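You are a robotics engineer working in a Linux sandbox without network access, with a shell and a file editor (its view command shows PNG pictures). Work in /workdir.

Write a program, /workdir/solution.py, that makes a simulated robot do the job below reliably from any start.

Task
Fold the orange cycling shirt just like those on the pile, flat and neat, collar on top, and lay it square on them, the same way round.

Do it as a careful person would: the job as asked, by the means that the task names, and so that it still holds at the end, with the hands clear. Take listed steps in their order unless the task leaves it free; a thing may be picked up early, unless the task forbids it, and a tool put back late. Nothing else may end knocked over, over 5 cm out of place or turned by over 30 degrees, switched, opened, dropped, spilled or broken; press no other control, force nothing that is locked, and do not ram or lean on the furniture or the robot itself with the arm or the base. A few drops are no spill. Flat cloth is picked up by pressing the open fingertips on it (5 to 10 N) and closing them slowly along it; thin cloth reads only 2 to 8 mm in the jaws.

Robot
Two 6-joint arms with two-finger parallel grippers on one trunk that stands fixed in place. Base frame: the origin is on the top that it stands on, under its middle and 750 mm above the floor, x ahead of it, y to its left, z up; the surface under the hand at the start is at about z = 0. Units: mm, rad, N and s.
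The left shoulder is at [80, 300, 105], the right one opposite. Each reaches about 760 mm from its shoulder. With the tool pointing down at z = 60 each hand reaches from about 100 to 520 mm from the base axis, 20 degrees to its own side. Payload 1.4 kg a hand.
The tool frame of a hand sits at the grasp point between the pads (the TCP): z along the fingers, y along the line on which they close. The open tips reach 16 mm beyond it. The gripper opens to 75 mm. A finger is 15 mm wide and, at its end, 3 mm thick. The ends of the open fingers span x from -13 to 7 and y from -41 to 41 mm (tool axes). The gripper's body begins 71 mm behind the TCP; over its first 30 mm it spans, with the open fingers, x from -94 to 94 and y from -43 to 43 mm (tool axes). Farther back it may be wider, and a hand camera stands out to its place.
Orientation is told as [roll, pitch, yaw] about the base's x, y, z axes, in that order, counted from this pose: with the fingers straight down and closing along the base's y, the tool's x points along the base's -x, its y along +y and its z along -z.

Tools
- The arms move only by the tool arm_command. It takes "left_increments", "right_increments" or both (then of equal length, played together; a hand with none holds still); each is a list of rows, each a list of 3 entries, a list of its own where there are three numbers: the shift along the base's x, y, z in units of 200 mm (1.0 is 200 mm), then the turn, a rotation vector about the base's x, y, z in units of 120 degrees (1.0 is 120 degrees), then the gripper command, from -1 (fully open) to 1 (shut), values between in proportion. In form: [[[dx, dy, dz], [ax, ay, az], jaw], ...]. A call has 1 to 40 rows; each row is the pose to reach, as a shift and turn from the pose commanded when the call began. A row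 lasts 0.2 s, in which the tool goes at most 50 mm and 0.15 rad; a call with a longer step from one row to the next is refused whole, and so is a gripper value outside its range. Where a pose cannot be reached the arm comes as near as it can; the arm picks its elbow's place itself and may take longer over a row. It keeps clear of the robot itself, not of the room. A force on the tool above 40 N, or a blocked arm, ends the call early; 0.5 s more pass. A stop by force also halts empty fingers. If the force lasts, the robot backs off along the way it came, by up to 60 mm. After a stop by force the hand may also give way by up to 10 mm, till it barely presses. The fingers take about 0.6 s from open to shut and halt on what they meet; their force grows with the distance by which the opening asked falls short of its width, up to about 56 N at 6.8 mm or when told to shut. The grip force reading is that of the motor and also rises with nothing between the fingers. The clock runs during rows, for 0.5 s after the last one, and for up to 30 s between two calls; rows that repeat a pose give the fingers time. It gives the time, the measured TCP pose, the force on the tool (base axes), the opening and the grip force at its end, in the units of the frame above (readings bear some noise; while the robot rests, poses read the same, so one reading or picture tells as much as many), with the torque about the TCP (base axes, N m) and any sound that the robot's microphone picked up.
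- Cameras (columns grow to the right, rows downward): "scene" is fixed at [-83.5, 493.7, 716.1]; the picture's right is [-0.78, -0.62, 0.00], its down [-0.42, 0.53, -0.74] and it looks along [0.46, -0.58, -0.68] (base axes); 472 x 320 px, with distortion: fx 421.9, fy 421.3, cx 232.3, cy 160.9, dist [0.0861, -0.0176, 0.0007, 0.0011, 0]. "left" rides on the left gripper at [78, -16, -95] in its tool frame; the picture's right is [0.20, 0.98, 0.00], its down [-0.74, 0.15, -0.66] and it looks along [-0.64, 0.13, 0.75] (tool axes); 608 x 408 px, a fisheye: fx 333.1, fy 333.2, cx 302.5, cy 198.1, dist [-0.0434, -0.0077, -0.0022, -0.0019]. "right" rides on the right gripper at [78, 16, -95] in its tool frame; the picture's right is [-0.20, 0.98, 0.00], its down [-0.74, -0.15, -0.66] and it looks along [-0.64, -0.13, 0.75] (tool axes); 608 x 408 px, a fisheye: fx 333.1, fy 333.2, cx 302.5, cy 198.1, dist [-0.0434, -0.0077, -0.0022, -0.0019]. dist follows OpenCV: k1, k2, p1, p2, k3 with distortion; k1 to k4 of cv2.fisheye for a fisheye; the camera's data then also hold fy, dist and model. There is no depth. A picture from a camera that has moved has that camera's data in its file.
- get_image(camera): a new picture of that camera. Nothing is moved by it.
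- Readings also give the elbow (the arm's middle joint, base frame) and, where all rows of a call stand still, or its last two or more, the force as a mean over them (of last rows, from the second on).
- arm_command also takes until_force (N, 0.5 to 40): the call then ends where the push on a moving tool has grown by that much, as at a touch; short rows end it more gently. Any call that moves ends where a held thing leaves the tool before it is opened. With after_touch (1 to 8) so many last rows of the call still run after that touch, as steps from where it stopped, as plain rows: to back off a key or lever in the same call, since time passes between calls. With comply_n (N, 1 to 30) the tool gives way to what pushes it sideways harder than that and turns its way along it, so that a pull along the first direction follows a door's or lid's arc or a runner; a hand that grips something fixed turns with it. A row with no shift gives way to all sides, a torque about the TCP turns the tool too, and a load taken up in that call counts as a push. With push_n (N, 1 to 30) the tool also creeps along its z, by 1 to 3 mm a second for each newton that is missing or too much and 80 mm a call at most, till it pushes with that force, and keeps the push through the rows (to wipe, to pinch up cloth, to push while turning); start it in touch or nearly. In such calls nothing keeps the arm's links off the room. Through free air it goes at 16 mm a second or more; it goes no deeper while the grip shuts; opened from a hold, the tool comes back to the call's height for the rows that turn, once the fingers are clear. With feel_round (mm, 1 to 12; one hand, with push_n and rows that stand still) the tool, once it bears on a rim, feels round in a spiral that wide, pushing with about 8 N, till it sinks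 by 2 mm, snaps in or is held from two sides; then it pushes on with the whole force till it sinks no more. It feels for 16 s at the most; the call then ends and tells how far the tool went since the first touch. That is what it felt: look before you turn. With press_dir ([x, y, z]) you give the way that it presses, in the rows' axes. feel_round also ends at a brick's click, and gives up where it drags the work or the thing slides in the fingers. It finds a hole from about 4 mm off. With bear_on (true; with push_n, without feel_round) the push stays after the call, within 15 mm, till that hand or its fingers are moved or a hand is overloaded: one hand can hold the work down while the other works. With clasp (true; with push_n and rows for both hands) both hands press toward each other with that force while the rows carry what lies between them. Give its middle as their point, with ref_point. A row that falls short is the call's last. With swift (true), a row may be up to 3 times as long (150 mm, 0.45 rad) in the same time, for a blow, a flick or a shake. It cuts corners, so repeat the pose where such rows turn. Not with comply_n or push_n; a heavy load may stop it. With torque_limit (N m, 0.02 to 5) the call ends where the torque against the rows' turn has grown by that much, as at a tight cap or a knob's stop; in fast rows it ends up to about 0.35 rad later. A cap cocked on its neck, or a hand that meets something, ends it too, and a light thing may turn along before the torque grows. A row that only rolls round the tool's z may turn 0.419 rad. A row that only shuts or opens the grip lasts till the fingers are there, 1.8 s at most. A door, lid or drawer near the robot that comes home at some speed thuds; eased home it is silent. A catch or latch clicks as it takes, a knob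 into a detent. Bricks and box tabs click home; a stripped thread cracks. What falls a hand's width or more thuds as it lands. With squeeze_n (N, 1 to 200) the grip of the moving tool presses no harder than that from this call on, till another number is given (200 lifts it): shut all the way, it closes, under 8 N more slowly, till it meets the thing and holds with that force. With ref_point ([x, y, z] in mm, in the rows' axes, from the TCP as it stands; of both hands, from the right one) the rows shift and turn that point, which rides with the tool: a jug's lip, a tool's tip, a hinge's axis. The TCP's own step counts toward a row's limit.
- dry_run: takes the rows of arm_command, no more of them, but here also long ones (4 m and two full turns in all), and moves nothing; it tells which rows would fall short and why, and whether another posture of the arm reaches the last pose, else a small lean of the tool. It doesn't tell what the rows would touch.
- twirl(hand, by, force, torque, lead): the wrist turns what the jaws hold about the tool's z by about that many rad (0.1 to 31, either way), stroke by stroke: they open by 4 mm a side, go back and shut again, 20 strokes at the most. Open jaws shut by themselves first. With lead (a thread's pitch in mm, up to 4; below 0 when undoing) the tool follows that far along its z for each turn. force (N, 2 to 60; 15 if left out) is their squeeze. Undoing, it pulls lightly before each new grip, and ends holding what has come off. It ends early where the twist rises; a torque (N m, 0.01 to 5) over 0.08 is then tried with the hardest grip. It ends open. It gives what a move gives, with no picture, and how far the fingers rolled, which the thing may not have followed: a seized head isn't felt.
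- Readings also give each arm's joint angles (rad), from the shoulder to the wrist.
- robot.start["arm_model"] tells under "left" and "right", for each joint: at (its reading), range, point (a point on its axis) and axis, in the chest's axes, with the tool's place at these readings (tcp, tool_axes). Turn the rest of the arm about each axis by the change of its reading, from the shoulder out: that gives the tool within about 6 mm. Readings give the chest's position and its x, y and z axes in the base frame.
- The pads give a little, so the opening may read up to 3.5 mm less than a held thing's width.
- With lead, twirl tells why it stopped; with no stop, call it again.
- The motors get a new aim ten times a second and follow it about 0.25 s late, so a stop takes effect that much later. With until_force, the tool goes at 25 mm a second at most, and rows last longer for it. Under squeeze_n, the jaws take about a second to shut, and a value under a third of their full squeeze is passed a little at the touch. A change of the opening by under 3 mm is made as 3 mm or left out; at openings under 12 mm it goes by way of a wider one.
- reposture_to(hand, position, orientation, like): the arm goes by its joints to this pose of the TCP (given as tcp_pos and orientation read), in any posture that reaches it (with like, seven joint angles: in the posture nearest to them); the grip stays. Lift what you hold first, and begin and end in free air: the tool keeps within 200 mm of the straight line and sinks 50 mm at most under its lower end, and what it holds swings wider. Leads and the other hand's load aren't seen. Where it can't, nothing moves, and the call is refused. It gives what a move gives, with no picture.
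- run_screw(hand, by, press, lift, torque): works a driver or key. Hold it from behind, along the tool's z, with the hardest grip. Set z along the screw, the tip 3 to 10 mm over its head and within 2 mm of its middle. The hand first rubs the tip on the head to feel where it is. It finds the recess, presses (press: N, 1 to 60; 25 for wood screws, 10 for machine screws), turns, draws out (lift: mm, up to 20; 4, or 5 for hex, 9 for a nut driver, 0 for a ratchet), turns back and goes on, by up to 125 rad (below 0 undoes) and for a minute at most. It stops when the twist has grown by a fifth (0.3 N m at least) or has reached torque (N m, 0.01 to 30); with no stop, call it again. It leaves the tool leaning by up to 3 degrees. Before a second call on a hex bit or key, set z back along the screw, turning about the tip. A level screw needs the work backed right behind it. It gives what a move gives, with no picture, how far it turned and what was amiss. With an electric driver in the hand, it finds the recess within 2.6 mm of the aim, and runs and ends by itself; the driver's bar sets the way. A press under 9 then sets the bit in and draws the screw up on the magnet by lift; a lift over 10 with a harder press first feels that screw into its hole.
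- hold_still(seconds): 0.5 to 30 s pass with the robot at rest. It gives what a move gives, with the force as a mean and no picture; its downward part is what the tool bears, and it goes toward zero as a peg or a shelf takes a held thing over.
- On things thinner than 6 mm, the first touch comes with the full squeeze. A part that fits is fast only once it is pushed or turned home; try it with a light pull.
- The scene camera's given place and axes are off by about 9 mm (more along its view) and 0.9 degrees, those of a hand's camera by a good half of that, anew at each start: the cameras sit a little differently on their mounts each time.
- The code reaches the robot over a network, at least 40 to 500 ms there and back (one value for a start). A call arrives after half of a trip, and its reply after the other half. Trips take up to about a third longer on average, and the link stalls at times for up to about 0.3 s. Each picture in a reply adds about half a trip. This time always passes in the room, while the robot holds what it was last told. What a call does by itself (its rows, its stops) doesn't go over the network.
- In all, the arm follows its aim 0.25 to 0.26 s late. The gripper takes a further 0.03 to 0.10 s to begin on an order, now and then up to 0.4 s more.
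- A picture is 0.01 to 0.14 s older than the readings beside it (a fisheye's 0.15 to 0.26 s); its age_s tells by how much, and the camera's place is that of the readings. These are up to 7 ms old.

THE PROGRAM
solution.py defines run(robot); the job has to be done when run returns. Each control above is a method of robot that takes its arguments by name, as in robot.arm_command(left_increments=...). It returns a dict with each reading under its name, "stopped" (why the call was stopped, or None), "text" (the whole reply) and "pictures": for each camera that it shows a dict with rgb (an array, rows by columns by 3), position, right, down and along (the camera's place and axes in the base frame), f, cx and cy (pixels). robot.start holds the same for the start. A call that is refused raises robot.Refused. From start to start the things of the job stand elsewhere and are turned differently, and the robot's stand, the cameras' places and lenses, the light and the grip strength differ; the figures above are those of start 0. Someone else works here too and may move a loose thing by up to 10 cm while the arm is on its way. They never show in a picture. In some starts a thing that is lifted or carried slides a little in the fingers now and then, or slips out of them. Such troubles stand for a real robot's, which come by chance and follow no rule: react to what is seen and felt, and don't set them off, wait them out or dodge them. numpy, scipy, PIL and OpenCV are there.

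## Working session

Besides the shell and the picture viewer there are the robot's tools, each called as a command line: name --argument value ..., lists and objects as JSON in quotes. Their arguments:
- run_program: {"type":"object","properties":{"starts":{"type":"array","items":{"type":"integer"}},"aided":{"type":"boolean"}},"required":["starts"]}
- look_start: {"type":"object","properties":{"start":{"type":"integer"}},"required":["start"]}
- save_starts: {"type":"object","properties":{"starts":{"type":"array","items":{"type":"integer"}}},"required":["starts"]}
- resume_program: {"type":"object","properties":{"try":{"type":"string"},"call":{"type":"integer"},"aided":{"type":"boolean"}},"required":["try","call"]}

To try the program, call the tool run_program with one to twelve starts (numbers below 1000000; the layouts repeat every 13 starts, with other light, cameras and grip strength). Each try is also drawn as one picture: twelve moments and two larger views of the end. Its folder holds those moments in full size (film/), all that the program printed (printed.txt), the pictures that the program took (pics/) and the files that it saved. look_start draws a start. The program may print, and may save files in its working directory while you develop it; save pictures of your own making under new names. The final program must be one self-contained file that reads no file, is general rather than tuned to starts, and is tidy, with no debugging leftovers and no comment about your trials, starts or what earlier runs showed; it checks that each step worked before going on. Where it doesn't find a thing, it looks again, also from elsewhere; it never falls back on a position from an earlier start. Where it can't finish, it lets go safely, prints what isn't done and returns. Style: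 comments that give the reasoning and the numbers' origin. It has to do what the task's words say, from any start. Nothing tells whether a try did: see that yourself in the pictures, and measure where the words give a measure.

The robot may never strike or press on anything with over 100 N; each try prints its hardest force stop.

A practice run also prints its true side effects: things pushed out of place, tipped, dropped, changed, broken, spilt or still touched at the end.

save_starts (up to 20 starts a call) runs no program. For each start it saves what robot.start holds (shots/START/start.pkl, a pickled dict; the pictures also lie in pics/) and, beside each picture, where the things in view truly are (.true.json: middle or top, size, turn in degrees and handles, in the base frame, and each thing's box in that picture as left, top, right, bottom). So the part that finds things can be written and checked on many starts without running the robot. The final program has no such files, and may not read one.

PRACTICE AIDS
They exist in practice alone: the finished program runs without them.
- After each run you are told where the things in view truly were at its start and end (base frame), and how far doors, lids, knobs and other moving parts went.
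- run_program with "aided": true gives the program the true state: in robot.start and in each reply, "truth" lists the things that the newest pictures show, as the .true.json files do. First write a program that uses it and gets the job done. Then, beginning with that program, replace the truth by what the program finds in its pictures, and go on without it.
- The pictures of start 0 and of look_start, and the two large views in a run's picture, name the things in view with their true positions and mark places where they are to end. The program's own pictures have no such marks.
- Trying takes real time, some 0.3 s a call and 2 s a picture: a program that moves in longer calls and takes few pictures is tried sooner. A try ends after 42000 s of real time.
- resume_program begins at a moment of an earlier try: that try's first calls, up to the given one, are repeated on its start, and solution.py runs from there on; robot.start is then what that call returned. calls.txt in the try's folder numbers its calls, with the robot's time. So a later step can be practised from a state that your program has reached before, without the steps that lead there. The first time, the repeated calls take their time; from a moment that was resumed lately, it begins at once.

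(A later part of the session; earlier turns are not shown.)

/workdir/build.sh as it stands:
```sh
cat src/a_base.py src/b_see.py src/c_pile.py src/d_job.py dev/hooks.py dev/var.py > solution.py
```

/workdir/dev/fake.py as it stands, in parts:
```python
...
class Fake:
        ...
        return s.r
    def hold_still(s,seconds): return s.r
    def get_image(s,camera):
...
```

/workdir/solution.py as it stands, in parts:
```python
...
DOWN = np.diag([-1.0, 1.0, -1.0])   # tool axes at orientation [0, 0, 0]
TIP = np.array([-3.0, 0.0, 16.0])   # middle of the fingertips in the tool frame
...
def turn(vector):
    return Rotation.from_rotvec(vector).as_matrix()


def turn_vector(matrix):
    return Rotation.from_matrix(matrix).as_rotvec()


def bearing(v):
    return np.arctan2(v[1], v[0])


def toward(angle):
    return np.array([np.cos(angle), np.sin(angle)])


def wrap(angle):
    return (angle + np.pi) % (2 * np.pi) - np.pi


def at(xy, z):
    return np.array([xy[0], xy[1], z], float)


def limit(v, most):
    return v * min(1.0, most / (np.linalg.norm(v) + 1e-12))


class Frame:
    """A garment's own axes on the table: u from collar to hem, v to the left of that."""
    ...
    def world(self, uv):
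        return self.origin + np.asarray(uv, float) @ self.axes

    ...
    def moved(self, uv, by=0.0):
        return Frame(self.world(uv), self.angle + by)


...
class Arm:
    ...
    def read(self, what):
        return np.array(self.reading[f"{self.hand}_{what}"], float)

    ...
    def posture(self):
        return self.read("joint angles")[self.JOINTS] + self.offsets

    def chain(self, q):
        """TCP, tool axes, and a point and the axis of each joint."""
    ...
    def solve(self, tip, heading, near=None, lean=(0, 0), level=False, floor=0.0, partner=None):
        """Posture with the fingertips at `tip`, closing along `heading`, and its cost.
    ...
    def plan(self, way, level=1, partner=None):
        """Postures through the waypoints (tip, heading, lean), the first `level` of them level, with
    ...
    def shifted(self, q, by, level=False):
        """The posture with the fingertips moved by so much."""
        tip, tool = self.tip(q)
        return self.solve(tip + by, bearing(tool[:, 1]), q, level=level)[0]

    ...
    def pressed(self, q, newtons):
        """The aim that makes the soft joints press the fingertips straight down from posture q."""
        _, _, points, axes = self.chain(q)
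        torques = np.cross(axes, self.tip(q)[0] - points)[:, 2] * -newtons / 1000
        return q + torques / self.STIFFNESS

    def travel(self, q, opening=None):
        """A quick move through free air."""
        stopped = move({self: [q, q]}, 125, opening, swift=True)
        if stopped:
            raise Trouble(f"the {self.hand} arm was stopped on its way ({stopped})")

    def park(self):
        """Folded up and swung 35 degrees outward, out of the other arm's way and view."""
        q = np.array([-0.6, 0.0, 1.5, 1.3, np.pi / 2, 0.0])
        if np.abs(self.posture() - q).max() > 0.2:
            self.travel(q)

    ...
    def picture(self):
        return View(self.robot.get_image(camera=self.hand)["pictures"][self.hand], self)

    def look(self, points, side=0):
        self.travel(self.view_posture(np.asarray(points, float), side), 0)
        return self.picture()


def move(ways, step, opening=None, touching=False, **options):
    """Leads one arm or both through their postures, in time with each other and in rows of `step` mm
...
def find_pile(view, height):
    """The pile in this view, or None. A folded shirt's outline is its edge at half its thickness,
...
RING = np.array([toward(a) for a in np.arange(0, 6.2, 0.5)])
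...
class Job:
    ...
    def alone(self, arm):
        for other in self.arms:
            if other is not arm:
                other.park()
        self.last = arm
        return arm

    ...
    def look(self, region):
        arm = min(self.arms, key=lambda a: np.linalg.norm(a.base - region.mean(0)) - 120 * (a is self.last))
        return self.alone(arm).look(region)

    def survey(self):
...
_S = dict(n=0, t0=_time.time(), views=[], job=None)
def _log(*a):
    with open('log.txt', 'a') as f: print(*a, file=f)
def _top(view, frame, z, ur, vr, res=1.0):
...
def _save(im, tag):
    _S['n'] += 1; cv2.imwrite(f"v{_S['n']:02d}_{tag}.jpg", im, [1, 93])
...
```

```bash
cd /workdir && cat > dev/e4.py <<'E'

def _pose_rows(arm, qs, opening):
    rows=[]
    for q in qs:
        place, tool = arm.chain(q - arm.offsets)[:2]
        rows.append([((place - arm.aim[0]) / 200).tolist(), (turn_vector(tool @ arm.aim[1].T) / np.radians(120)).tolist(), float(1-2*opening/75)])
    return rows
def _ik(arm, tip, R, q):
    for _ in range(30):
        place, tool, points, axes = arm.chain(q); p=place+tool@TIP
        J = np.vstack([np.cross(axes, p - points).T, 200 * axes.T])
        e = np.r_[tip - p, 200 * turn_vector(R @ tool.T)]
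        if np.abs(e).max()<.05: return q
        q = np.clip(q + limit(np.linalg.solve(J.T @ J + 30 * np.eye(6), J.T @ e),.4), arm.low-[0,0,.4,0,0,0], arm.high)
    return None
def clearance(robot, seed):
    job=Job(robot); rng=np.random.default_rng(seed); out=[]
    tries=0
    while len(out)<330 and tries<6000:
        tries+=1
        c=np.array([rng.uniform(170,540), rng.uniform(-230,250), rng.choice([10,10,50,rng.uniform(20,290)])])
        phi=np.radians(rng.uniform(-30,55)); u=at(toward(phi),0); v=at(toward(phi+np.pi/2),0)
        seps=np.r_[330,np.arange(280,59,-6)]
        ways={}; along=rng.random()<.6; base=rng.uniform(-.1,.55)
        for arm,s in zip(job.arms,(1,-1)):
            best=None
            lean=-s*v*(base+rng.normal()*.15)+u*rng.uniform(-.25,.5)
            hd=phi+(0 if along else np.pi/2)+rng.normal()*.15
            for flip in rng.permutation([0,np.pi]):
                R=turn([lean[1],-lean[0],0]).T@turn([0,0,hd+flip-np.pi/2])@DOWN
                if (R[:2,2]@lean[:2])<0: R=turn([lean[1],-lean[0],0])@turn([0,0,hd+flip-np.pi/2])@DOWN
                tip=c+s*v*seps[0]/2
                az=bearing(tip[:2]-arm.base); way=arm.axes[0,2]
                q=np.clip(np.r_[az*way,arm.q0[1:5],way*wrap(az+np.pi/2-hd-flip)],arm.low,arm.high); qs=[]
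                for d in seps:
                    q=_ik(arm,c+s*v*d/2,R,q)
                    if q is None: break
                    qs.append(q)
                if len(qs)>=26: best=qs; break
            if best is None: break
            ways[arm]=best
        if len(ways)<2: continue
        n=min(map(len,ways.values())); op=float(rng.choice([0,45]))
        try: t=robot.dry_run(**{a.hand+'_increments':_pose_rows(a,w[:n],op) for a,w in ways.items()})['text']
        except Exception as e: t='EXC '+str(e)
        out.append(dict(q=[np.array(w[:n]) for w in ways.values()],text=t,op=op,along=along,c=c,phi=phi))
        if len(out)%30==0: _pickle.dump((out,robot.start['arm_model'],robot.start['chest position']),open('clear.pkl','wb'))
    print(len(out),tries)

def push_test(robot,key):
    job=Job(robot); job.survey(); arm=job.alone(job.arms[0])
    def state(tag):
        view=arm.look(job.pile.frame.origin+170*RING)
        tr=robot.get_image(camera='left')['truth']
        p=find_pile(view,42)
        _log('STATE',tag,[(t['name'][7:11],t['centre'],t['yaw']-90) for t in tr if 'folded' in t['name']], p and (np.round(p.frame.origin),round(np.degrees(p.frame.angle),1)))
        if p: job.pile=p
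        _save(_top(view, job.pile.frame, 42, (-160, 160), (-150, 150), 1), 'final')
    def top_slide(goal,N):
        f=job.pile.frame; sw=wrap(goal.angle-f.angle)
        qs,cost=arm.plan([(at(f.origin+(goal.origin-f.origin)*s,42),f.angle+sw*s,(0,0)) for s in np.linspace(0,1,6)],6)
        arm.travel(arm.shifted(qs[0],[0,0,70]),74)
        move({arm:[arm.shifted(qs[0],[0,0,-3],True)]},16,touching=True)
        move({arm:[arm.pressed(q,N) for q in qs[:1]+qs]},14,touching=True)
        move({arm:[arm.shifted(qs[-1],[0,0,70])]},20)
        job.pile.frame=goal
    def side_push(goal,side,lean,shift=0,z=9):
        f=job.pile.frame; sw=wrap(goal.angle-f.angle); way=[]
        for s,extra in [(0,25)]+[(s,0) for s in np.linspace(0,1,6)]:
            g=Frame(f.origin+(goal.origin-f.origin)*s,f.angle+sw*s)
            way.append((at(g.world([shift,side*(job.pile.width/2+12+extra)]),z+10*np.sin(lean)),g.angle,-side*lean*g.axes[1]))
        qs,cost=arm.plan(way,7); _log('PLAN',cost)
        arm.travel(arm.shifted(qs[0],[0,0,110]),74)
        move({arm:qs[:1]},25,touching=True)
        move({arm:qs[1:4]},14,touching=True)
        _save(arm.picture().rgb[:,:,::-1],'push')
        move({arm:qs[4:]},14,touching=True)
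        back=arm.shifted(qs[-1],at(side*20*goal.axes[1],0))
        move({arm:[back,arm.shifted(back,[0,0,100])]},25)
        job.pile.frame=goal
    state('start'); home=job.pile.frame
    if key==2:
        top_slide(Frame(home.origin+[0,-110],home.angle-.2),8); state('top8')
        top_slide(home,14); state('top14')
    elif key==1:
        side_push(home.moved([0,-110]),1,0); state('straight')
        side_push(home,-1,.6); state('lean back')
    elif key==0:
        side_push(Frame(home.origin+[0,-130],home.angle-.3),1,0,45); state('oblique')
        side_push(home,-1,.6,-45); state('back')
    else:
        side_push(Frame(home.origin+[0,-130],home.angle),1,.4,-80*np.tan(-home.angle)); state('oblique lean')
        side_push(home,-1,.6,80*np.tan(-home.angle)); state('back')
def run(robot):
    neck = [t for t in robot.start['truth'] if 'orange' in t['name']][0]['neck']
    key = {78: 0, 94: 1 if neck[1] > 20 else 3, 71: 2, 301: 4, 268: 5, 293: 6, 75: 7, 82: 8, 86: 9, 290: 10, 273: 11, 291: 12}[int(neck[0])]
    try:
        if key in (4,5): clearance(robot,key)
        else: push_test(robot,key)
    except Exception: _log(_tb.format_exc()); print(_tb.format_exc()[-300:])
    _log('real', round(_time.time() - _S['t0']))
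E
sh build.sh && cat dev/e4.py >> solution.py && python3 - <<'E'
import json
for i in range(13):
    t=json.load(open(f'/workdir/shots/{i}/pics/000_scene.true.json'))['things']
    print(i,t[0]['neck'],[(x['name'][7:11],x['centre'],x['yaw']-90) for x in t[1:]])
print(t)
E
cat > /tmp/t.py <<'E'
import re
s=open('/workdir/dev/fake.py').read()
s=s.replace("    def hold_still","    def dry_run(s,**k): return {'text':'x'}\n    def hold_still")
open('/workdir/dev/fake.py','w').write(s)
E
python3 /tmp/t.py; timeout 500 python3 dev/fake.py 0 1 2 3 4 2>&1 | tail -20
```

```text
0 [78.0, 8.0, 2.0] [('blue', [341.0, 448.0, 31.0], -27.0), ('yell', [337.0, 455.0, 10.0], -30.0)]
1 [94.0, 34.0, 2.0] [('blue', [287.0, 499.0, 31.0], 11.0), ('yell', [273.0, 498.0, 10.0], 9.0)]
2 [71.0, 1.0, 2.0] [('blue', [323.0, 481.0, 31.0], 31.0), ('yell', [310.0, 486.0, 10.0], 28.0)]
3 [94.0, 2.0, 2.0] [('blue', [295.0, 458.0, 31.0], -27.0), ('yell', [292.0, 465.0, 10.0], -30.0)]
4 [301.0, -393.0, 2.0] [('blue', [285.0, 125.0, 31.0], 40.0), ('yell', [269.0, 127.0, 10.0], 38.0)]
5 [268.0, -405.0, 2.0] [('blue', [271.0, 107.0, 31.0], 49.0), ('yell', [258.0, 101.0, 10.0], 46.0)]
6 [293.0, -365.0, 2.0] [('blue', [270.0, 106.0, 31.0], 47.0), ('yell', [257.0, 103.0, 10.0], 45.0)]
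7 [75.0, -7.0, 2.0] [('blue', [282.0, 479.0, 31.0], -24.0), ('yell', [277.0, 485.0, 10.0], -26.0)]
8 [82.0, -34.0, 2.0] [('blue', [338.0, 400.0, 31.0], -4.0), ('yell', [328.0, 412.0, 10.0], -7.0)]
9 [86.0, 65.0, 2.0] [('blue', [333.0, 397.0, 31.0], -5.0), ('yell', [323.0, 410.0, 10.0], -7.0)]
10 [290.0, -404.0, 2.0] [('blue', [266.0, 142.0, 31.0], 49.0), ('yell', [253.0, 136.0, 10.0], 46.0)]
11 [273.0, -378.0, 2.0] [('blue', [240.0, 99.0, 31.0], 39.0), ('yell', [224.0, 103.0, 10.0], 36.0)]
12 [291.0, -401.0, 2.0] [('blue', [284.0, 119.0, 31.0], 44.0), ('yell', [270.0, 119.0, 10.0], 42.0)]
[{'name': 'orange cycling shirt', 'centre': [420.0, -245.0, 2.0], 'corners': [[542.0, -494.0, 3.0], [696.0, -173.0, 2.0], [440.0, 39.0, 2.0], [153.0, -173.0, 3.0]], 'top_z': 8.0, 'own_corners': [[440.0, 39.0, 2.0], [696.0, -173.0, 2.0], [542.0, -494.0, 3.0], [153.0, -173.0, 3.0]], 'lies_open': 1.0, 'neck': [291.0, -401.0, 2.0], 'box': [41, 178, 318, 325]}, {'name': 'folded blue shirt', 'centre': [284.0, 119.0, 31.0], 'size': [189.0, 229.0, 21.0], 'yaw': 134.0, 'tilt': 0, 'foot_top_z': [21.0, 42.0], 'box': [314, 196, 451, 279]}, {'name': 'folded yellow shirt', 'centre': [270.0, 119.0, 10.0], 'size': [189.0, 229.0, 21.0], 'yaw': 132.0, 'tilt': 0, 'foot_top_z': [-2.0, 22.0], 'box': [315, 217, 447, 284]}]
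start 0 sim 57 cpu 2.1 33.24017805580041e-05 66.243162114748309
start 1 sim 56 cpu 2.1 11.3829104479405544e-05 00.00022749454374441225
start 2 sim 53 cpu 2.1 
start 3 sim 58 cpu 2.6 55.845115467556209 33.427274898066744e-05
330 692
start 4 sim 1 cpu 23.4 
```

run_program --starts '[0,1,2,7,4,5]' --aided true

```text
start 0: the program ran to its end; ended at 52 s after 37 calls; force stops 0; side effects: shirt pile was pushed out of place; picture: runs/008_start0/film.png
truly, at the start (base frame, mm): orange cycling shirt middle [280.0, -11.0, 2.0], its own corners (two of the hem, then the upper outer ends) [[526.0, 133.0, 2.0], [495.0, -199.0, 2.0], [143.0, -252.0, 3.0], [189.0, 251.0, 3.0]], the middle of its top edge [78.0, 8.0, 2.0], 100% lying open; folded blue shirt middle [341.0, 448.0, 31.0], turned 63.0 degrees; folded yellow shirt middle [337.0, 455.0, 10.0], turned 60.0 degrees
truly, at the end (base frame, mm): orange cycling shirt middle [280.0, -11.0, 2.0], its own corners (two of the hem, then the upper outer ends) [[526.0, 133.0, 2.0], [495.0, -199.0, 2.0], [143.0, -252.0, 3.0], [189.0, 251.0, 3.0]], the middle of its top edge [78.0, 8.0, 2.0], 100% lying open; folded blue shirt middle [373.0, 403.0, 31.0], turned 26.0 degrees; folded yellow shirt middle [365.0, 407.0, 10.0], turned 25.0 degrees

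start 1: the program ran to its end; ended at 60 s after 38 calls; force stops 0; side effects: none; picture: runs/008_start1/film.png
truly, at the start (base frame, mm): orange cycling shirt middle [297.0, 34.0, 2.0], its own corners (two of the hem, then the upper outer ends) [[529.0, 200.0, 2.0], [528.0, -133.0, 2.0], [182.0, -218.0, 3.0], [183.0, 287.0, 3.0]], the middle of its top edge [94.0, 34.0, 2.0], 100% lying open; folded blue shirt middle [287.0, 499.0, 31.0], turned 101.0 degrees; folded yellow shirt middle [273.0, 498.0, 10.0], turned 99.0 degrees
truly, at the end (base frame, mm): orange cycling shirt middle [297.0, 34.0, 2.0], its own corners (two of the hem, then the upper outer ends) [[529.0, 200.0, 2.0], [528.0, -133.0, 2.0], [182.0, -218.0, 3.0], [183.0, 287.0, 3.0]], the middle of its top edge [94.0, 34.0, 2.0], 100% lying open; folded blue shirt middle [296.0, 499.0, 31.0], turned 100.0 degrees; folded yellow shirt middle [284.0, 489.0, 10.0], turned 98.0 degrees

start 2: the program ran to its end; ended at 66 s after 34 calls; force stops 0; side effects: none; picture: runs/008_start2/film.png
truly, at the start (base frame, mm): orange cycling shirt middle [274.0, -3.0, 2.0], its own corners (two of the hem, then the upper outer ends) [[509.0, 159.0, 2.0], [502.0, -174.0, 2.0], [154.0, -253.0, 3.0], [164.0, 252.0, 3.0]], the middle of its top edge [71.0, 1.0, 2.0], 100% lying open; folded blue shirt middle [323.0, 481.0, 31.0], turned 121.0 degrees; folded yellow shirt middle [310.0, 486.0, 10.0], turned 118.0 degrees
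truly, at the end (base frame, mm): orange cycling shirt middle [274.0, -3.0, 2.0], its own corners (two of the hem, then the upper outer ends) [[509.0, 159.0, 2.0], [502.0, -174.0, 2.0], [154.0, -253.0, 3.0], [164.0, 252.0, 3.0]], the middle of its top edge [71.0, 1.0, 2.0], 100% lying open; folded blue shirt middle [325.0, 461.0, 31.0], turned 122.0 degrees; folded yellow shirt middle [313.0, 465.0, 10.0], turned 120.0 degrees

start 7: the program ran to its end; ended at 51 s after 37 calls; force stops 0; side effects: none; picture: runs/008_start7/film.png
truly, at the start (base frame, mm): orange cycling shirt middle [278.0, -9.0, 2.0], its own corners (two of the hem, then the upper outer ends) [[511.0, 155.0, 2.0], [508.0, -178.0, 2.0], [160.0, -260.0, 3.0], [167.0, 244.0, 3.0]], the middle of its top edge [75.0, -7.0, 2.0], 100% lying open; folded blue shirt middle [282.0, 479.0, 31.0], turned 66.0 degrees; folded yellow shirt middle [277.0, 485.0, 10.0], turned 64.0 degrees
truly, at the end (base frame, mm): orange cycling shirt middle [278.0, -9.0, 2.0], its own corners (two of the hem, then the upper outer ends) [[511.0, 155.0, 2.0], [508.0, -178.0, 2.0], [160.0, -260.0, 3.0], [167.0, 244.0, 3.0]], the middle of its top edge [75.0, -7.0, 2.0], 100% lying open; folded blue shirt middle [281.0, 483.0, 31.0], turned 68.0 degrees; folded yellow shirt middle [270.0, 473.0, 10.0], turned 67.0 degrees

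start 4: the program ran to its end; ended at 168 s after 330 calls; force stops 0; side effects: none; picture: runs/008_start4/film.png
truly, at the start (base frame, mm): orange cycling shirt middle [429.0, -236.0, 2.0], its own corners (two of the hem, then the upper outer ends) [[448.0, 49.0, 2.0], [705.0, -163.0, 2.0], [552.0, -485.0, 3.0], [162.0, -165.0, 3.0]], the middle of its top edge [301.0, -393.0, 2.0], 100% lying open; folded blue shirt middle [285.0, 125.0, 31.0], turned 130.0 degrees; folded yellow shirt middle [269.0, 127.0, 10.0], turned 128.0 degrees
truly, at the end (base frame, mm): orange cycling shirt middle [429.0, -236.0, 2.0], its own corners (two of the hem, then the upper outer ends) [[448.0, 49.0, 2.0], [705.0, -163.0, 2.0], [552.0, -485.0, 3.0], [162.0, -165.0, 3.0]], the middle of its top edge [301.0, -393.0, 2.0], 100% lying open; folded blue shirt middle [285.0, 125.0, 31.0], turned 130.0 degrees; folded yellow shirt middle [269.0, 127.0, 10.0], turned 128.0 degrees
330 692

start 5: the program ran to its end; ended at 137 s after 330 calls; force stops 0; side effects: none; picture: runs/008_start5/film.png
truly, at the start (base frame, mm): orange cycling shirt middle [410.0, -261.0, 2.0], its own corners (two of the hem, then the upper outer ends) [[453.0, 22.0, 2.0], [691.0, -211.0, 2.0], [510.0, -519.0, 3.0], [149.0, -166.0, 3.0]], the middle of its top edge [268.0, -405.0, 2.0], 100% lying open; folded blue shirt middle [271.0, 107.0, 31.0], turned 139.0 degrees; folded yellow shirt middle [258.0, 101.0, 10.0], turned 136.0 degrees
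truly, at the end (base frame, mm): orange cycling shirt middle [410.0, -261.0, 2.0], its own corners (two of the hem, then the upper outer ends) [[453.0, 22.0, 2.0], [691.0, -211.0, 2.0], [510.0, -519.0, 3.0], [149.0, -166.0, 3.0]], the middle of its top edge [268.0, -405.0, 2.0], 100% lying open; folded blue shirt middle [271.0, 107.0, 31.0], turned 139.0 degrees; folded yellow shirt middle [258.0, 101.0, 10.0], turned 136.0 degrees
330 684
```

```bash
cd /workdir && for s in 0 1 2 7; do echo "-- $s"; grep -E "STATE|real|PLAN" runs/008_start$s/log.txt | sed 's/np.float64//g; s/array//g' | cut -c1-200; done; grep real runs/008_start4/log.txt; python3 - <<'E'
import pickle
o=pickle.load(open('runs/008_start4/clear.pkl','rb'))[0]
for x in o[:8]: print(len(x['q'][0]),x['text'][:600]); print()
E
```

```text
-- 0
STATE start [('blue', [341.0, 448.0, 31.0], -27.0), ('yell', [337.0, 455.0, 10.0], -30.0)] (([348., 447.]), (333.8))
PLAN 3.8177510659522e-05
STATE oblique [('blue', [310.0, 374.0, 31.0], -69.0)] (([317., 374.]), (292.4))
PLAN 29.66660545936466
STATE back [('blue', [373.0, 403.0, 31.0], -64.0), ('yell', [365.0, 407.0, 10.0], -65.0)] (([378., 405.]), (297.3))
real 156
-- 1
STATE start [('blue', [287.0, 499.0, 31.0], 11.0), ('yell', [273.0, 498.0, 10.0], 9.0)] (([295., 497.]), (10.7))
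PLAN 9.546293863846658e-06
STATE straight [('blue', [321.0, 396.0, 31.0], 17.0)] (([327., 391.]), (15.6))
PLAN 9.610298035300736e-06
STATE lean back [('blue', [296.0, 499.0, 31.0], 10.0), ('yell', [284.0, 489.0, 10.0], 8.0)] (([305., 497.]), (8.7))
real 163
-- 2
STATE start [('blue', [323.0, 481.0, 31.0], 31.0), ('yell', [310.0, 486.0, 10.0], 28.0)] (([320., 485.]), (31.8))
STATE top8 [('blue', [320.0, 386.0, 31.0], 26.0), ('yell', [308.0, 392.0, 10.0], 24.0)] (([319., 390.]), (27.3))
STATE top14 [('blue', [325.0, 461.0, 31.0], 32.0), ('yell', [313.0, 465.0, 10.0], 30.0)] (([322., 464.]), (33.4))
real 165
-- 7
STATE start [('blue', [282.0, 479.0, 31.0], -24.0), ('yell', [277.0, 485.0, 10.0], -26.0)] (([272., 492.]), (338.4))
PLAN 6.587960316644643
STATE oblique lean [('blue', [243.0, 372.0, 31.0], -19.0)] (([236., 383.]), (342.8))
PLAN 2.0965648056918025e-05
STATE back [('blue', [281.0, 483.0, 31.0], -22.0), ('yell', [270.0, 473.0, 10.0], -23.0)] (([271., 495.]), (339.9))
real 151
real 486
38 every row is in reach

33 every row is in reach

28 every row is in reach

38 every row is in reach

38 left hand would fall short: row 1 (row 1: the arm would meet the robot's body; short by 7.0 mm and 0.07 rad; another posture of the arm reaches the last pose)

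38 every row is in reach

38 every row is in reach

38 every row is in reach
```

```bash
cd /workdir && python3 - <<'E'
import pickle,re,collections
o=pickle.load(open('runs/008_start4/clear.pkl','rb'))[0]+pickle.load(open('runs/008_start5/clear.pkl','rb'))[0]
c=collections.Counter(re.sub(r'[\d.]+','N',x['text'])[:150] for x in o)
for k,v in c.most_common(14): print(v,k)
print([x['text'][:300] for x in o if 'other arm' in x['text']][:3])
E
```

```text
488 every row is in reach
36 left hand would fall short: row N, N, N, N, N, N, N, N, N, N, N, N, N, N, N, N, N, N, N, N, N, N, N, N, N, N, N, N, N, N, N, N, N, N, N, N, N, N (row 
16 right hand would fall short: row N, N, N, N, N, N, N, N, N, N, N, N, N, N, N, N, N, N, N, N, N, N, N, N, N, N, N, N, N, N, N, N, N, N, N, N, N, N (row
16 right hand would fall short: row N (row N: the arm would meet the other arm; short by N mm and N rad; another posture of the arm reaches the last pose
15 left hand would fall short: row N (row N: the arm would meet the other arm; short by N mm and N rad; another posture of the arm reaches the last pose)
14 left hand would fall short: row N (row N: the arm would meet the robot's body; short by N mm and N rad; another posture of the arm reaches the last po
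6 right hand would fall short: row N (row N: the arm would meet the robot's body; short by N mm and N rad; another posture of the arm reaches the last p
5 left hand would fall short: row N, N, N, N, N, N, N, N, N, N, N, N, N, N (row N: the arm would meet the robot's body; short by N mm and N rad; another
4 left hand would fall short: row N, N, N, N, N, N, N, N, N, N, N, N, N, N, N, N, N, N, N, N, N, N, N, N, N, N, N, N, N, N, N, N, N (row N: the arm woul
3 left hand would fall short: row N, N, N, N, N, N, N, N, N, N, N, N, N, N, N, N, N, N, N, N, N, N, N, N, N, N, N (row N: the arm would meet the robot's
3 left hand would fall short: row N, N, N, N, N, N, N, N, N, N, N, N, N, N, N, N, N, N, N, N, N, N, N, N, N, N (row N: the arm would meet the robot's bo
3 right hand would fall short: row N, N, N, N, N, N, N, N, N, N, N, N, N, N, N, N, N, N, N, N, N, N, N, N, N, N, N, N, N, N, N, N, N, N, N, N, N (row N:
3 left hand would fall short: row N, N (row N: the arm would meet the robot's body; short by N mm and N rad; another posture of the arm reaches the last
3 left hand would fall short: row N, N, N, N, N, N, N, N, N, N, N, N, N, N, N, N, N, N, N, N, N, N, N, N, N, N, N, N, N, N (row N: the arm would meet th
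['right hand would fall short: row 22 (row 22: the arm would meet the other arm; short by 3.0 mm and 0.0 rad; another posture of the arm reaches the last pose)', 'right hand would fall short: row 34 (row 34: the arm would meet the other arm; short by 3.0 mm and 0.0 rad; another posture of the arm reaches the last pose)', 'right hand would fall short: row 23 (row 23: the arm would meet the other arm; short by 3.0 mm and 0.0 rad; another posture of the arm reaches the last pose)']
```

```bash
cd /workdir && python3 - <<'E'
import pickle,re,collections
o=pickle.load(open('runs/008_start4/clear.pkl','rb'))[0]+pickle.load(open('runs/008_start5/clear.pkl','rb'))[0]
k=0
for x in o:
    if 'other arm' in x['text']:
        k+=1
        if k%3==0: print(len(x['q'][0]),x['c'].round(),re.sub(r'(\d+, ){4,}',lambda m:m.group(0).split(',')[0]+'..',x['text']).replace('another posture of the arm reaches the last pose','AP').replace('would fall short','').replace('the arm would meet','')[:200])
E
```

```text
38 [370.  25.  50.] right hand : row 23 (row 23:  the other arm; short by 3.0 mm and 0.0 rad; AP)
38 [407.  77.  10.] right hand : row 38 (row 38:  the other arm; short by 3.0 mm and 0.0 rad; AP)
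38 [216.  59.  50.] left hand : row 6 (row 6:  the other arm; short by 3.0 mm and 0.0 rad; AP)
38 [242. 205.  10.] right hand : row 21 (row 21:  the other arm; short by 5.0 mm and 0.0 rad; no clear posture reaches the last pose from here; it does with the tool turned by [0.227, -0.017, 0.122] rad about the base ax
38 [220.  26.  10.] left hand : row 2 (row 2:  the other arm; short by 6.0 mm and 0.0 rad; AP)
38 [227. -85.  10.] right hand : row 37 (row 37:  the other arm; short by 3.0 mm and 0.0 rad; AP)
38 [383.  57.  10.] left hand : row 34 (row 34:  the other arm; short by 3.0 mm and 0.0 rad; AP)
38 [276. -38.  10.] left hand : row 2 (row 2:  the other arm; short by 14.0 mm and 0.0 rad; AP)
right hand : row 2 (row 2:  the other arm; short by 14.0 mm and 0.0 rad; AP)
38 [319.  16.  10.] left hand : row 30 (row 30:  the other arm; short by 3.0 mm and 0.0 rad; AP)
38 [373. -41.  10.] right hand : row 25 (row 25:  the other arm; short by 3.0 mm and 0.0 rad; AP)
```

```bash
cd /workdir && cat > dev/clr.py <<'E'
import pickle,re,collections,numpy as np
G={}; exec(open('/workdir/src/a_base.py').read(),G)
class R: pass
D=[]
for s in (4,5):
    o,model,chest=pickle.load(open(f'/workdir/runs/008_start{s}/clear.pkl','rb'))
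    r=R(); r.start=pickle.load(open(f'/workdir/shots/{s}/start.pkl','rb')); arms=[G['Arm'](r,h) for h in G['HANDS']]
    for x in o:
        t=x['text']; n=len(x['q'][0])
        if 'body' in t: continue
        m=[int(k) for k in re.findall(r'row (\d+): the arm would meet the other',t)]
        if not m and 'every row' not in t: continue
        x['hit']=min(m) if m else None; x['arms']=arms; D.append(x)
E
python3 - <<'E'
exec(open('/workdir/dev/clr.py').read())
for x in D[:45]:
    a,b=x['arms']; i=(x['hit'] or len(x['q'][0]))-1
    (p,A),(q,B)=a.tip(x['q'][0][i]),b.tip(x['q'][1][i]); v=G['unit'](p-q)
    print(x['hit'],x['c'].round(),'along' if x['along'] else 'across','sep',round(np.linalg.norm(p-q)),'lean',round(np.degrees(-A[:,2]@v)),round(np.degrees(B[:,2]@v)),'cam',round(-A[:,0]@v,1),round(B[:,0]@v,1), 'wrist d',round(np.linalg.norm(a.chain(x['q'][0][i])[2][4]-b.chain(x['q'][1][i])[2][4])))
E
```

```text
None [354.   7.  10.] along sep 64 lean 0 4 cam -1.0 1.0 wrist d 54
None [ 346. -126.   50.] along sep 94 lean 5 9 cam -1.0 0.9 wrist d 118
None [509.  28.  10.] along sep 124 lean -4 14 cam -1.0 -1.0 wrist d 74
None [312.   1.  50.] along sep 64 lean 26 17 cam -0.9 -1.0 wrist d 75
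None [470. 109.  50.] across sep 64 lean 5 22 cam 0.3 0.1 wrist d 141
None [253.  -5.  58.] along sep 64 lean 5 17 cam -1.0 0.9 wrist d 95
None [286.  24.  50.] along sep 64 lean 3 -5 cam -1.0 -1.0 wrist d 69
None [229. -79.  50.] along sep 64 lean -11 7 cam -0.9 -1.0 wrist d 128
None [252. 145.  10.] along sep 64 lean 9 26 cam -1.0 -0.9 wrist d 92
None [454.  64.  10.] across sep 64 lean -7 5 cam -0.1 0.0 wrist d 60
None [236. -42. 113.] along sep 64 lean 9 -10 cam -1.0 -1.0 wrist d 96
None [469. -44.  10.] across sep 64 lean 2 18 cam -0.1 0.1 wrist d 92
None [304. -20.  50.] across sep 64 lean 4 8 cam 0.2 -0.1 wrist d 88
None [ 289. -196.   50.] across sep 64 lean 12 12 cam -0.1 -0.1 wrist d 106
22 [320. 163. 118.] along sep 160 lean 11 3 cam -1.0 -1.0 wrist d 101
None [201.  19.  50.] along sep 64 lean -6 11 cam -1.0 -0.9 wrist d 83
None [330. -19.  50.] across sep 64 lean -1 -6 cam 0.1 0.1 wrist d 34
None [310.  -6.  10.] along sep 64 lean -10 6 cam -1.0 1.0 wrist d 32
None [275.  45.  10.] along sep 64 lean -8 2 cam 0.9 -1.0 wrist d 34
None [445.  93.  50.] along sep 82 lean 4 5 cam -1.0 -1.0 wrist d 33
None [338. -47.  50.] across sep 64 lean 34 27 cam -0.0 -0.1 wrist d 229
None [359.   7.  10.] across sep 64 lean 24 9 cam 0.1 0.0 wrist d 153
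None [ 359. -109.   50.] across sep 64 lean 18 21 cam 0.2 0.1 wrist d 165
None [331. -72.  10.] across sep 64 lean 3 -2 cam 0.1 -0.2 wrist d 14
None [358.  99.  10.] across sep 64 lean 29 33 cam 0.1 0.1 wrist d 253
None [519. -37.  10.] along sep 112 lean -4 2 cam -1.0 1.0 wrist d 87
None [ 477. -178.   54.] along sep 64 lean 24 4 cam -0.9 1.0 wrist d 147
None [251. 187.  10.] along sep 76 lean 13 14 cam -1.0 -1.0 wrist d 52
None [ 371. -153.   50.] along sep 118 lean 7 0 cam -1.0 -1.0 wrist d 92
None [290. -82.  10.] along sep 64 lean 23 27 cam -0.9 -0.9 wrist d 117
None [183.  36.  10.] across sep 64 lean 27 18 cam 0.0 0.0 wrist d 151
None [ 494. -109.   10.] along sep 124 lean 15 7 cam -1.0 1.0 wrist d 179
34 [299. 238.  10.] along sep 88 lean 8 20 cam -1.0 -0.9 wrist d 120
None [292. 150.  10.] along sep 82 lean 15 32 cam -1.0 0.8 wrist d 190
None [437.  72.  50.] along sep 64 lean 18 11 cam -0.9 1.0 wrist d 134
None [284. 229.  10.] across sep 106 lean 8 2 cam -0.1 0.1 wrist d 126
None [421. 155.  10.] along sep 64 lean 2 22 cam 1.0 -0.9 wrist d 112
None [200. 194.  32.] along sep 64 lean 20 17 cam 0.9 -0.9 wrist d 170
None [247.  14.  50.] along sep 64 lean 18 -3 cam -0.9 -1.0 wrist d 54
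None [295. -70.  10.] along sep 100 lean 5 23 cam -1.0 0.9 wrist d 146
None [416. -81.  10.] across sep 64 lean 9 -2 cam 0.0 -0.1 wrist d 57
23 [370.  25.  50.] along sep 154 lean 15 2 cam -1.0 -1.0 wrist d 91
37 [413. -77.  50.] along sep 70 lean 16 10 cam -1.0 0.9 wrist d 150
None [203. 138.  10.] across sep 64 lean 22 11 cam -0.3 0.2 wrist d 154
None [257.  43.  50.] across sep 64 lean 17 5 cam 0.0 -0.1 wrist d 81
```

```bash
cd /workdir && python3 - <<'E'
s=open('dev/e4.py').read()
head=s[:s.index('def clearance')]
open('dev/e5.py','w').write(head+'''
def _sample(arm,s,c,phi,seps,rng):
    u=at(toward(phi),0); v=at(toward(phi+np.pi/2),0); along=rng.random()<.6
    lean=-s*v*rng.uniform(-.1,.6)+u*rng.uniform(-.25,.5)
    hd=phi+(0 if along else np.pi/2)+rng.normal()*.2
    for flip in rng.permutation([0,np.pi]):
        R=turn([lean[1],-lean[0],0])@turn([0,0,hd+flip-np.pi/2])@DOWN
        az=bearing((c+s*v*seps[0])[:2]-arm.base); way=arm.axes[0,2]
        q=np.clip(np.r_[az*way,arm.q0[1:5],way*wrap(az+np.pi/2-hd-flip)],arm.low,arm.high); qs=[]
        for d in seps:
            q=_ik(arm,c+s*v*d,R,q)
            if q is None: break
            qs.append(q)
        if len(qs)>=min(len(seps),28): return qs
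def run(robot):
    job=Job(robot); rng=np.random.default_rng(int(abs(robot.start['pictures']['scene']['position'][0])*1000)); out=[]
    for k in range(9):
        still,mover=job.arms[::(1 if k%2 else -1)]; s=1 if still.hand=='left' else -1
        mover.park()
        while True:
            c=np.array([rng.uniform(220,520), rng.uniform(-170,220), rng.choice([80,80,rng.uniform(80,280)])]); phi=np.radians(rng.uniform(-25,50))
            qs=_sample(still,s,c,phi,[0],rng)
            if qs and any(_sample(mover,-s,c,phi,np.r_[330,np.arange(290,20,-7)][:40],rng) for _ in range(3)): break
        op=float(rng.choice([0,45]))
        try: still.travel(qs[0],op)
        except Exception as e: _log(e); continue
        n=0
        for _ in range(300):
            qs=_sample(mover,-s,c+[0,0,rng.normal()*8],phi+rng.normal()*.15,np.r_[330,np.arange(290,20,-7)][:40],rng)
            if not qs: continue
            t=robot.dry_run(**{mover.hand+'_increments':_pose_rows(mover,qs,op)})['text']
            out.append(dict(still=still.hand,qs=still.posture(),q=np.array(qs),text=t,op=op)); n+=1
            if n>=22: break
        _pickle.dump(out,open('clear.pkl','wb'))
    print(len(out))
''')
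E
sh build.sh && cat dev/e5.py >> solution.py && timeout 500 python3 dev/fake.py 0 2>&1 | tail -5
```

```text
198
start 0 sim 39 cpu 11.9 
```

run_program --starts '[0,1,2,3,7,8]' --aided true

```text
start 0: the program ran to its end; ended at 86 s after 216 calls; force stops 0; side effects: none; picture: runs/009_start0/film.png
truly, at the start (base frame, mm): orange cycling shirt middle [280.0, -11.0, 2.0], its own corners (two of the hem, then the upper outer ends) [[526.0, 133.0, 2.0], [495.0, -199.0, 2.0], [143.0, -252.0, 3.0], [189.0, 251.0, 3.0]], the middle of its top edge [78.0, 8.0, 2.0], 100% lying open; folded blue shirt middle [341.0, 448.0, 31.0], turned 63.0 degrees; folded yellow shirt middle [337.0, 455.0, 10.0], turned 60.0 degrees
truly, at the end (base frame, mm): orange cycling shirt middle [280.0, -11.0, 2.0], its own corners (two of the hem, then the upper outer ends) [[526.0, 133.0, 2.0], [495.0, -199.0, 2.0], [143.0, -252.0, 3.0], [189.0, 251.0, 3.0]], the middle of its top edge [78.0, 8.0, 2.0], 100% lying open; folded blue shirt middle [341.0, 448.0, 31.0], turned 63.0 degrees; folded yellow shirt middle [337.0, 455.0, 10.0], turned 60.0 degrees
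198

start 1: the program ran to its end; ended at 115 s after 213 calls; force stops 0; side effects: none; picture: runs/009_start1/film.png
truly, at the start (base frame, mm): orange cycling shirt middle [297.0, 34.0, 2.0], its own corners (two of the hem, then the upper outer ends) [[529.0, 200.0, 2.0], [528.0, -133.0, 2.0], [182.0, -218.0, 3.0], [183.0, 287.0, 3.0]], the middle of its top edge [94.0, 34.0, 2.0], 100% lying open; folded blue shirt middle [287.0, 499.0, 31.0], turned 101.0 degrees; folded yellow shirt middle [273.0, 498.0, 10.0], turned 99.0 degrees
truly, at the end (base frame, mm): orange cycling shirt middle [297.0, 34.0, 2.0], its own corners (two of the hem, then the upper outer ends) [[529.0, 200.0, 2.0], [528.0, -133.0, 2.0], [182.0, -218.0, 3.0], [183.0, 287.0, 3.0]], the middle of its top edge [94.0, 34.0, 2.0], 100% lying open; folded blue shirt middle [287.0, 499.0, 31.0], turned 101.0 degrees; folded yellow shirt middle [273.0, 498.0, 10.0], turned 99.0 degrees
195

start 2: the program ran to its end; ended at 162 s after 216 calls; force stops 0; side effects: none; picture: runs/009_start2/film.png
truly, at the start (base frame, mm): orange cycling shirt middle [274.0, -3.0, 2.0], its own corners (two of the hem, then the upper outer ends) [[509.0, 159.0, 2.0], [502.0, -174.0, 2.0], [154.0, -253.0, 3.0], [164.0, 252.0, 3.0]], the middle of its top edge [71.0, 1.0, 2.0], 100% lying open; folded blue shirt middle [323.0, 481.0, 31.0], turned 121.0 degrees; folded yellow shirt middle [310.0, 486.0, 10.0], turned 118.0 degrees
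truly, at the end (base frame, mm): orange cycling shirt middle [274.0, -3.0, 2.0], its own corners (two of the hem, then the upper outer ends) [[509.0, 159.0, 2.0], [502.0, -174.0, 2.0], [154.0, -253.0, 3.0], [164.0, 252.0, 3.0]], the middle of its top edge [71.0, 1.0, 2.0], 100% lying open; folded blue shirt middle [323.0, 481.0, 31.0], turned 121.0 degrees; folded yellow shirt middle [310.0, 486.0, 10.0], turned 118.0 degrees
198

start 3: the program ran to its end; ended at 100 s after 216 calls; force stops 0; side effects: none; picture: runs/009_start3/film.png
truly, at the start (base frame, mm): orange cycling shirt middle [297.0, 11.0, 2.0], its own corners (two of the hem, then the upper outer ends) [[521.0, 187.0, 2.0], [535.0, -146.0, 2.0], [193.0, -246.0, 3.0], [172.0, 258.0, 3.0]], the middle of its top edge [94.0, 2.0, 2.0], 100% lying open; folded blue shirt middle [295.0, 458.0, 31.0], turned 63.0 degrees; folded yellow shirt middle [292.0, 465.0, 10.0], turned 60.0 degrees
truly, at the end (base frame, mm): orange cycling shirt middle [297.0, 11.0, 2.0], its own corners (two of the hem, then the upper outer ends) [[521.0, 187.0, 2.0], [535.0, -146.0, 2.0], [193.0, -246.0, 3.0], [172.0, 258.0, 3.0]], the middle of its top edge [94.0, 2.0, 2.0], 100% lying open; folded blue shirt middle [295.0, 458.0, 31.0], turned 63.0 degrees; folded yellow shirt middle [292.0, 465.0, 10.0], turned 60.0 degrees
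198

start 7: the program ran to its end; ended at 65 s after 216 calls; force stops 0; side effects: none; picture: runs/009_start7/film.png
truly, at the start (base frame, mm): orange cycling shirt middle [278.0, -9.0, 2.0], its own corners (two of the hem, then the upper outer ends) [[511.0, 155.0, 2.0], [508.0, -178.0, 2.0], [160.0, -260.0, 3.0], [167.0, 244.0, 3.0]], the middle of its top edge [75.0, -7.0, 2.0], 100% lying open; folded blue shirt middle [282.0, 479.0, 31.0], turned 66.0 degrees; folded yellow shirt middle [277.0, 485.0, 10.0], turned 64.0 degrees
truly, at the end (base frame, mm): orange cycling shirt middle [278.0, -9.0, 2.0], its own corners (two of the hem, then the upper outer ends) [[511.0, 155.0, 2.0], [508.0, -178.0, 2.0], [160.0, -260.0, 3.0], [167.0, 244.0, 3.0]], the middle of its top edge [75.0, -7.0, 2.0], 100% lying open; folded blue shirt middle [282.0, 479.0, 31.0], turned 66.0 degrees; folded yellow shirt middle [277.0, 485.0, 10.0], turned 64.0 degrees
198

start 8: the program ran to its end; ended at 63 s after 216 calls; force stops 0; side effects: none; picture: runs/009_start8/film.png
truly, at the start (base frame, mm): orange cycling shirt middle [284.0, -15.0, 2.0], its own corners (two of the hem, then the upper outer ends) [[499.0, 173.0, 2.0], [530.0, -159.0, 2.0], [193.0, -277.0, 3.0], [146.0, 226.0, 3.0]], the middle of its top edge [82.0, -34.0, 2.0], 100% lying open; folded blue shirt middle [338.0, 400.0, 31.0], turned 86.0 degrees; folded yellow shirt middle [328.0, 412.0, 10.0], turned 83.0 degrees
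truly, at the end (base frame, mm): orange cycling shirt middle [284.0, -15.0, 2.0], its own corners (two of the hem, then the upper outer ends) [[499.0, 173.0, 2.0], [530.0, -159.0, 2.0], [193.0, -277.0, 3.0], [146.0, 226.0, 3.0]], the middle of its top edge [82.0, -34.0, 2.0], 100% lying open; folded blue shirt middle [338.0, 400.0, 31.0], turned 86.0 degrees; folded yellow shirt middle [328.0, 412.0, 10.0], turned 83.0 degrees
198
```

```bash
cd /workdir && cat > dev/clr.py <<'E'
import pickle,re,collections,numpy as np
G={}; exec(open('/workdir/src/a_base.py').read(),G)
class R: pass
D=[]
for s in (0,1,2,3,7,8):
    o=pickle.load(open(f'/workdir/runs/009_start{s}/clear.pkl','rb'))
    r=R(); r.start=pickle.load(open(f'/workdir/shots/{s}/start.pkl','rb')); arms={h:G['Arm'](r,h) for h in G['HANDS']}
    for x in o:
        t=x['text']
        m=re.findall(r'row (\d+): the arm would meet the other arm; short by ([\d.]+)',t)
        x['kind']='hit' if m else 'free' if 'every row' in t else 'other'
        x['hit']=(int(m[0][0]),float(m[0][1])) if m else None
        x['A']=arms[x['still']]; x['B']=arms['left' if x['still']=='right' else 'right']; D.append(x)
E
python3 - <<'E'
exec(open('/workdir/dev/clr.py').read())
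print(collections.Counter(x['kind'] for x in D))
for x in D[::37]:
    a,b=x['A'],x['B']; i=(x['hit'][0] if x['hit'] else len(x['q']))-1
    (p,A),(q,B)=a.tip(x['qs']),b.tip(x['q'][i]); v=G['unit'](p-q)
    print(x['kind'],x['hit'],len(x['q']),'sep',round(np.linalg.norm(p-q)),'lean',round(np.degrees(-A[:,2]@v)),round(np.degrees(B[:,2]@v)),'cam',round(-A[:,0]@v,1),round(B[:,0]@v,1), 'wrist d',round(np.linalg.norm(a.chain(x['qs'])[2][4]-b.chain(x['q'][i])[2][4])),re.sub(r'(\d+, ){4,}',lambda m:m.group(0).split(',')[0]+'..',x['text'])[27:60])
E
```

```text
Counter({'hit': 658, 'free': 448, 'other': 79})
free None 31 sep 88 lean 20 2 cam -0.9 0.4 wrist d 101 
hit (34, 8.0) 40 sep 67 lean 18 9 cam -0.9 0.2 wrist d 108 : row 34..40 (row 34: the arm wou
free None 35 sep 63 lean 19 24 cam 0.9 -0.9 wrist d 200 
hit (31, 7.0) 40 sep 88 lean 28 -3 cam -0.6 -1.0 wrist d 107 : row 31..40 (row 31: the arm wou
hit (17, 4.0) 40 sep 176 lean 3 5 cam -0.3 -1.0 wrist d 105  row 17..40 (row 17: the arm woul
free None 28 sep 107 lean 18 18 cam -0.2 0.9 wrist d 238 
hit (40, 4.0) 40 sep 22 lean 22 16 cam -0.3 -0.9 wrist d 102 : row 40 (row 40: the arm would m
other None 40 sep 20 lean 16 -5 cam 0.9 -0.9 wrist d 51  row 1..40 (row 1: the arm would 
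hit (29, 7.0) 31 sep 97 lean 18 0 cam 0.6 -1.0 wrist d 119  row 29, 30, 31 (row 29: the arm 
free None 29 sep 100 lean 36 14 cam 0.2 1.0 wrist d 277 
hit (26, 5.0) 40 sep 121 lean 0 -1 cam -0.8 0.9 wrist d 93 : row 26..40 (row 26: the arm wou
hit (37, 4.0) 40 sep 46 lean 28 -8 cam 0.6 -0.2 wrist d 94  row 37, 38, 39, 40 (row 37: the 
hit (40, 4.0) 40 sep 30 lean 33 -3 cam 0.2 -0.2 wrist d 108  row 40 (row 40: the arm would me
hit (36, 4.0) 40 sep 53 lean 3 28 cam -1.0 0.4 wrist d 131  row 36..40 (row 36: the arm woul
hit (33, 6.0) 40 sep 74 lean 22 15 cam -0.2 -1.0 wrist d 90 : row 33..40 (row 33: the arm wou
hit (32, 4.0) 40 sep 82 lean 27 -2 cam 0.9 -0.4 wrist d 149 : row 32..40 (row 32: the arm wou
hit (20, 6.0) 31 sep 165 lean -8 10 cam -0.9 -0.3 wrist d 119  row 20..31 (row 20: the arm woul
hit (38, 9.0) 40 sep 35 lean 36 -11 cam -0.8 1.0 wrist d 102 : row 38, 39, 40 (row 38: the arm
free None 40 sep 29 lean 14 22 cam 0.9 0.1 wrist d 159 
free None 40 sep 28 lean 9 28 cam -0.0 0.3 wrist d 118 
other None 40 sep 23 lean 19 9 cam -0.9 -1.0 wrist d 92  row 1..40 (row 1: the arm would 
free None 40 sep 22 lean 45 -8 cam -0.6 0.2 wrist d 119 
hit (31, 5.0) 40 sep 85 lean -5 28 cam -1.0 0.1 wrist d 103 : row 31..40 (row 31: the arm wou
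free None 30 sep 94 lean 19 -4 cam -0.9 0.9 wrist d 124 
hit (21, 5.0) 40 sep 158 lean 6 2 cam -1.0 -0.3 wrist d 118  row 21..40 (row 21: the arm woul
free None 31 sep 87 lean 33 25 cam -0.0 -0.9 wrist d 220 
free None 40 sep 21 lean 31 24 cam -0.8 0.9 wrist d 162 
hit (14, 8.0) 38 sep 205 lean -1 2 cam -1.0 -0.9 wrist d 86  row 14..38 (row 14: the arm woul
free None 31 sep 87 lean 29 -5 cam -0.2 -0.3 wrist d 98 
hit (23, 4.0) 40 sep 145 lean 19 1 cam -0.9 -1.0 wrist d 92 : row 23..40 (row 23: the arm wou
free None 35 sep 59 lean 31 20 cam 0.7 0.0 wrist d 277 
hit (30, 5.0) 37 sep 94 lean 13 -1 cam -1.0 0.1 wrist d 88 : row 30..37 (row 30: the arm wou
hit (34, 9.0) 40 sep 68 lean 14 28 cam -0.9 -0.9 wrist d 107  row 34..40 (row 34: the arm woul
```

```bash
cd /workdir && cat > dev/clrfit.py <<'E'
exec(open('/workdir/dev/clr.py').read())
from scipy.optimize import least_squares
def links(arm,q):
    """frames of links 2..5: rotation and origin (joint point), axes as in the tool-down pose"""
    Rr,t,out=np.eye(3),np.zeros(3),[]
    for point,K,d in zip(arm.points,arm.cross,q-arm.q0):
        step=np.eye(3)+np.sin(d)*K+(1-np.cos(d))*K@K
        t,Rr=t+Rr@(point-step@point),Rr@step
    p,T,P,A=arm.chain(q)
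    # frames built from joint axes: (origin, 3 axes)
    fore=G['unit'](P[3]-P[2]); f3=(P[3],np.c_[fore,A[3],np.cross(fore,A[3])])
    f4=(P[4],np.c_[A[4],A[3],np.cross(A[4],A[3])])
    f5=(P[5],np.c_[A[4],np.cross(A[5],A[4]),A[5]])
    f6=(p,T*[1,1 if arm.hand=='right' else -1,1])
    return [f3,f4,f5,f6]
S=[]
for x in D:
    if x['kind']=='other': continue
    if x['hit']:
        i,short=x['hit']; i-=1
        if i<2: continue
        f=np.clip(short/7,0,1.6); q=x['q'][i]+(x['q'][i-1]-x['q'][i])*f; S.append((1,links(x['A'],x['qs']),links(x['B'],q),x['op']))
        if i>4: S.append((0,links(x['A'],x['qs']),links(x['B'],x['q'][i-3]),x['op']))
    else:
        for i in (-1,-5): S.append((0,links(x['A'],x['qs']),links(x['B'],x['q'][i]),x['op']))
hit=np.array([s[0] for s in S],bool)
O=np.array([[[f[0] for f in s[k]] for s in S] for k in (1,2)]); X=np.array([[[f[1] for f in s[k]] for s in S] for k in (1,2)])
def gaps(L,p):
    c=O[:,:,L]+np.einsum('knlij,lj->knli',X[:,:,L],p[:,:3])
    return np.linalg.norm(c[0][:,:,None]-c[1][:,None],axis=-1)-p[:,3][:,None]-p[:,3]
def fit(init,w=.05):
    L=[i[0] for i in init]; p0=np.array([i[1:] for i in init],float)
    def res(v):
        g=gaps(L,v.reshape(-1,4)).reshape(len(S),-1).min(1)
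        return np.r_[np.where(hit,g,np.minimum(g,0)),w*(v-p0.ravel())]
    f=least_squares(res,p0.ravel(),loss='soft_l1',f_scale=4,max_nfev=40); p=f.x.reshape(-1,4)
    g=gaps(L,p).reshape(len(S),-1); m=g.min(1); a=g.argmin(1)[hit]; n=len(L)
    for k in range(n): print(L[k],p[k].round(),((a//n==k)|(a%n==k)).sum())
    print('hit pct',np.percentile(m[hit],[1,5,25,50,75,95,99,100]).round(),'free',np.percentile(m[~hit],[0,1,5]).round())
    return L,p
if __name__=='__main__':
  fit([(0,0,0,0,40),(0,-60,0,0,35),(0,-130,0,0,35),(1,0,0,0,40),(1,25,0,0,35),(1,0,0,35,35),(2,0,0,30,35),(2,0,0,0,35),(3,-44,0,-95,40),(3,-44,35,-85,25),(3,-44,-35,-85,25),(3,78,16,-95,25),(3,30,8,-105,15),(3,0,0,-5,15),(3,-15,20,-45,20),(3,-15,-20,-45,20)])
E
time python3 dev/clrfit.py
```

```text
0 [  9.  -5. -18.  47.] 162
0 [-58.  -5.  -5.  41.] 8
0 [-130.   -6.    1.   29.] 1
1 [-36.  12.  -8.  18.] 212
1 [32. -3. -5. 35.] 426
1 [-29.  -0.  19.  25.] 163
2 [-10. -29.   9.  11.] 30
2 [-5. 10. -2. 18.] 51
3 [ -89.   -9. -108.    4.] 25
3 [ -43.   62. -104.    4.] 24
3 [ -47.  -47. -103.   10.] 13
3 [  89.   26. -105.    8.] 105
3 [  46.   13. -112.    6.] 29
3 [-2. -2. -5. 12.] 0
3 [-22.   0. -61.  15.] 2
3 [ -9. -35. -84.  14.] 7
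hit pct [-8. -6. -2.  0.  3.  7. 11. 21.] free [-11.  -3.   0.]
real	0m43.146s
user	0m36.869s
sys	0m9.463s
```

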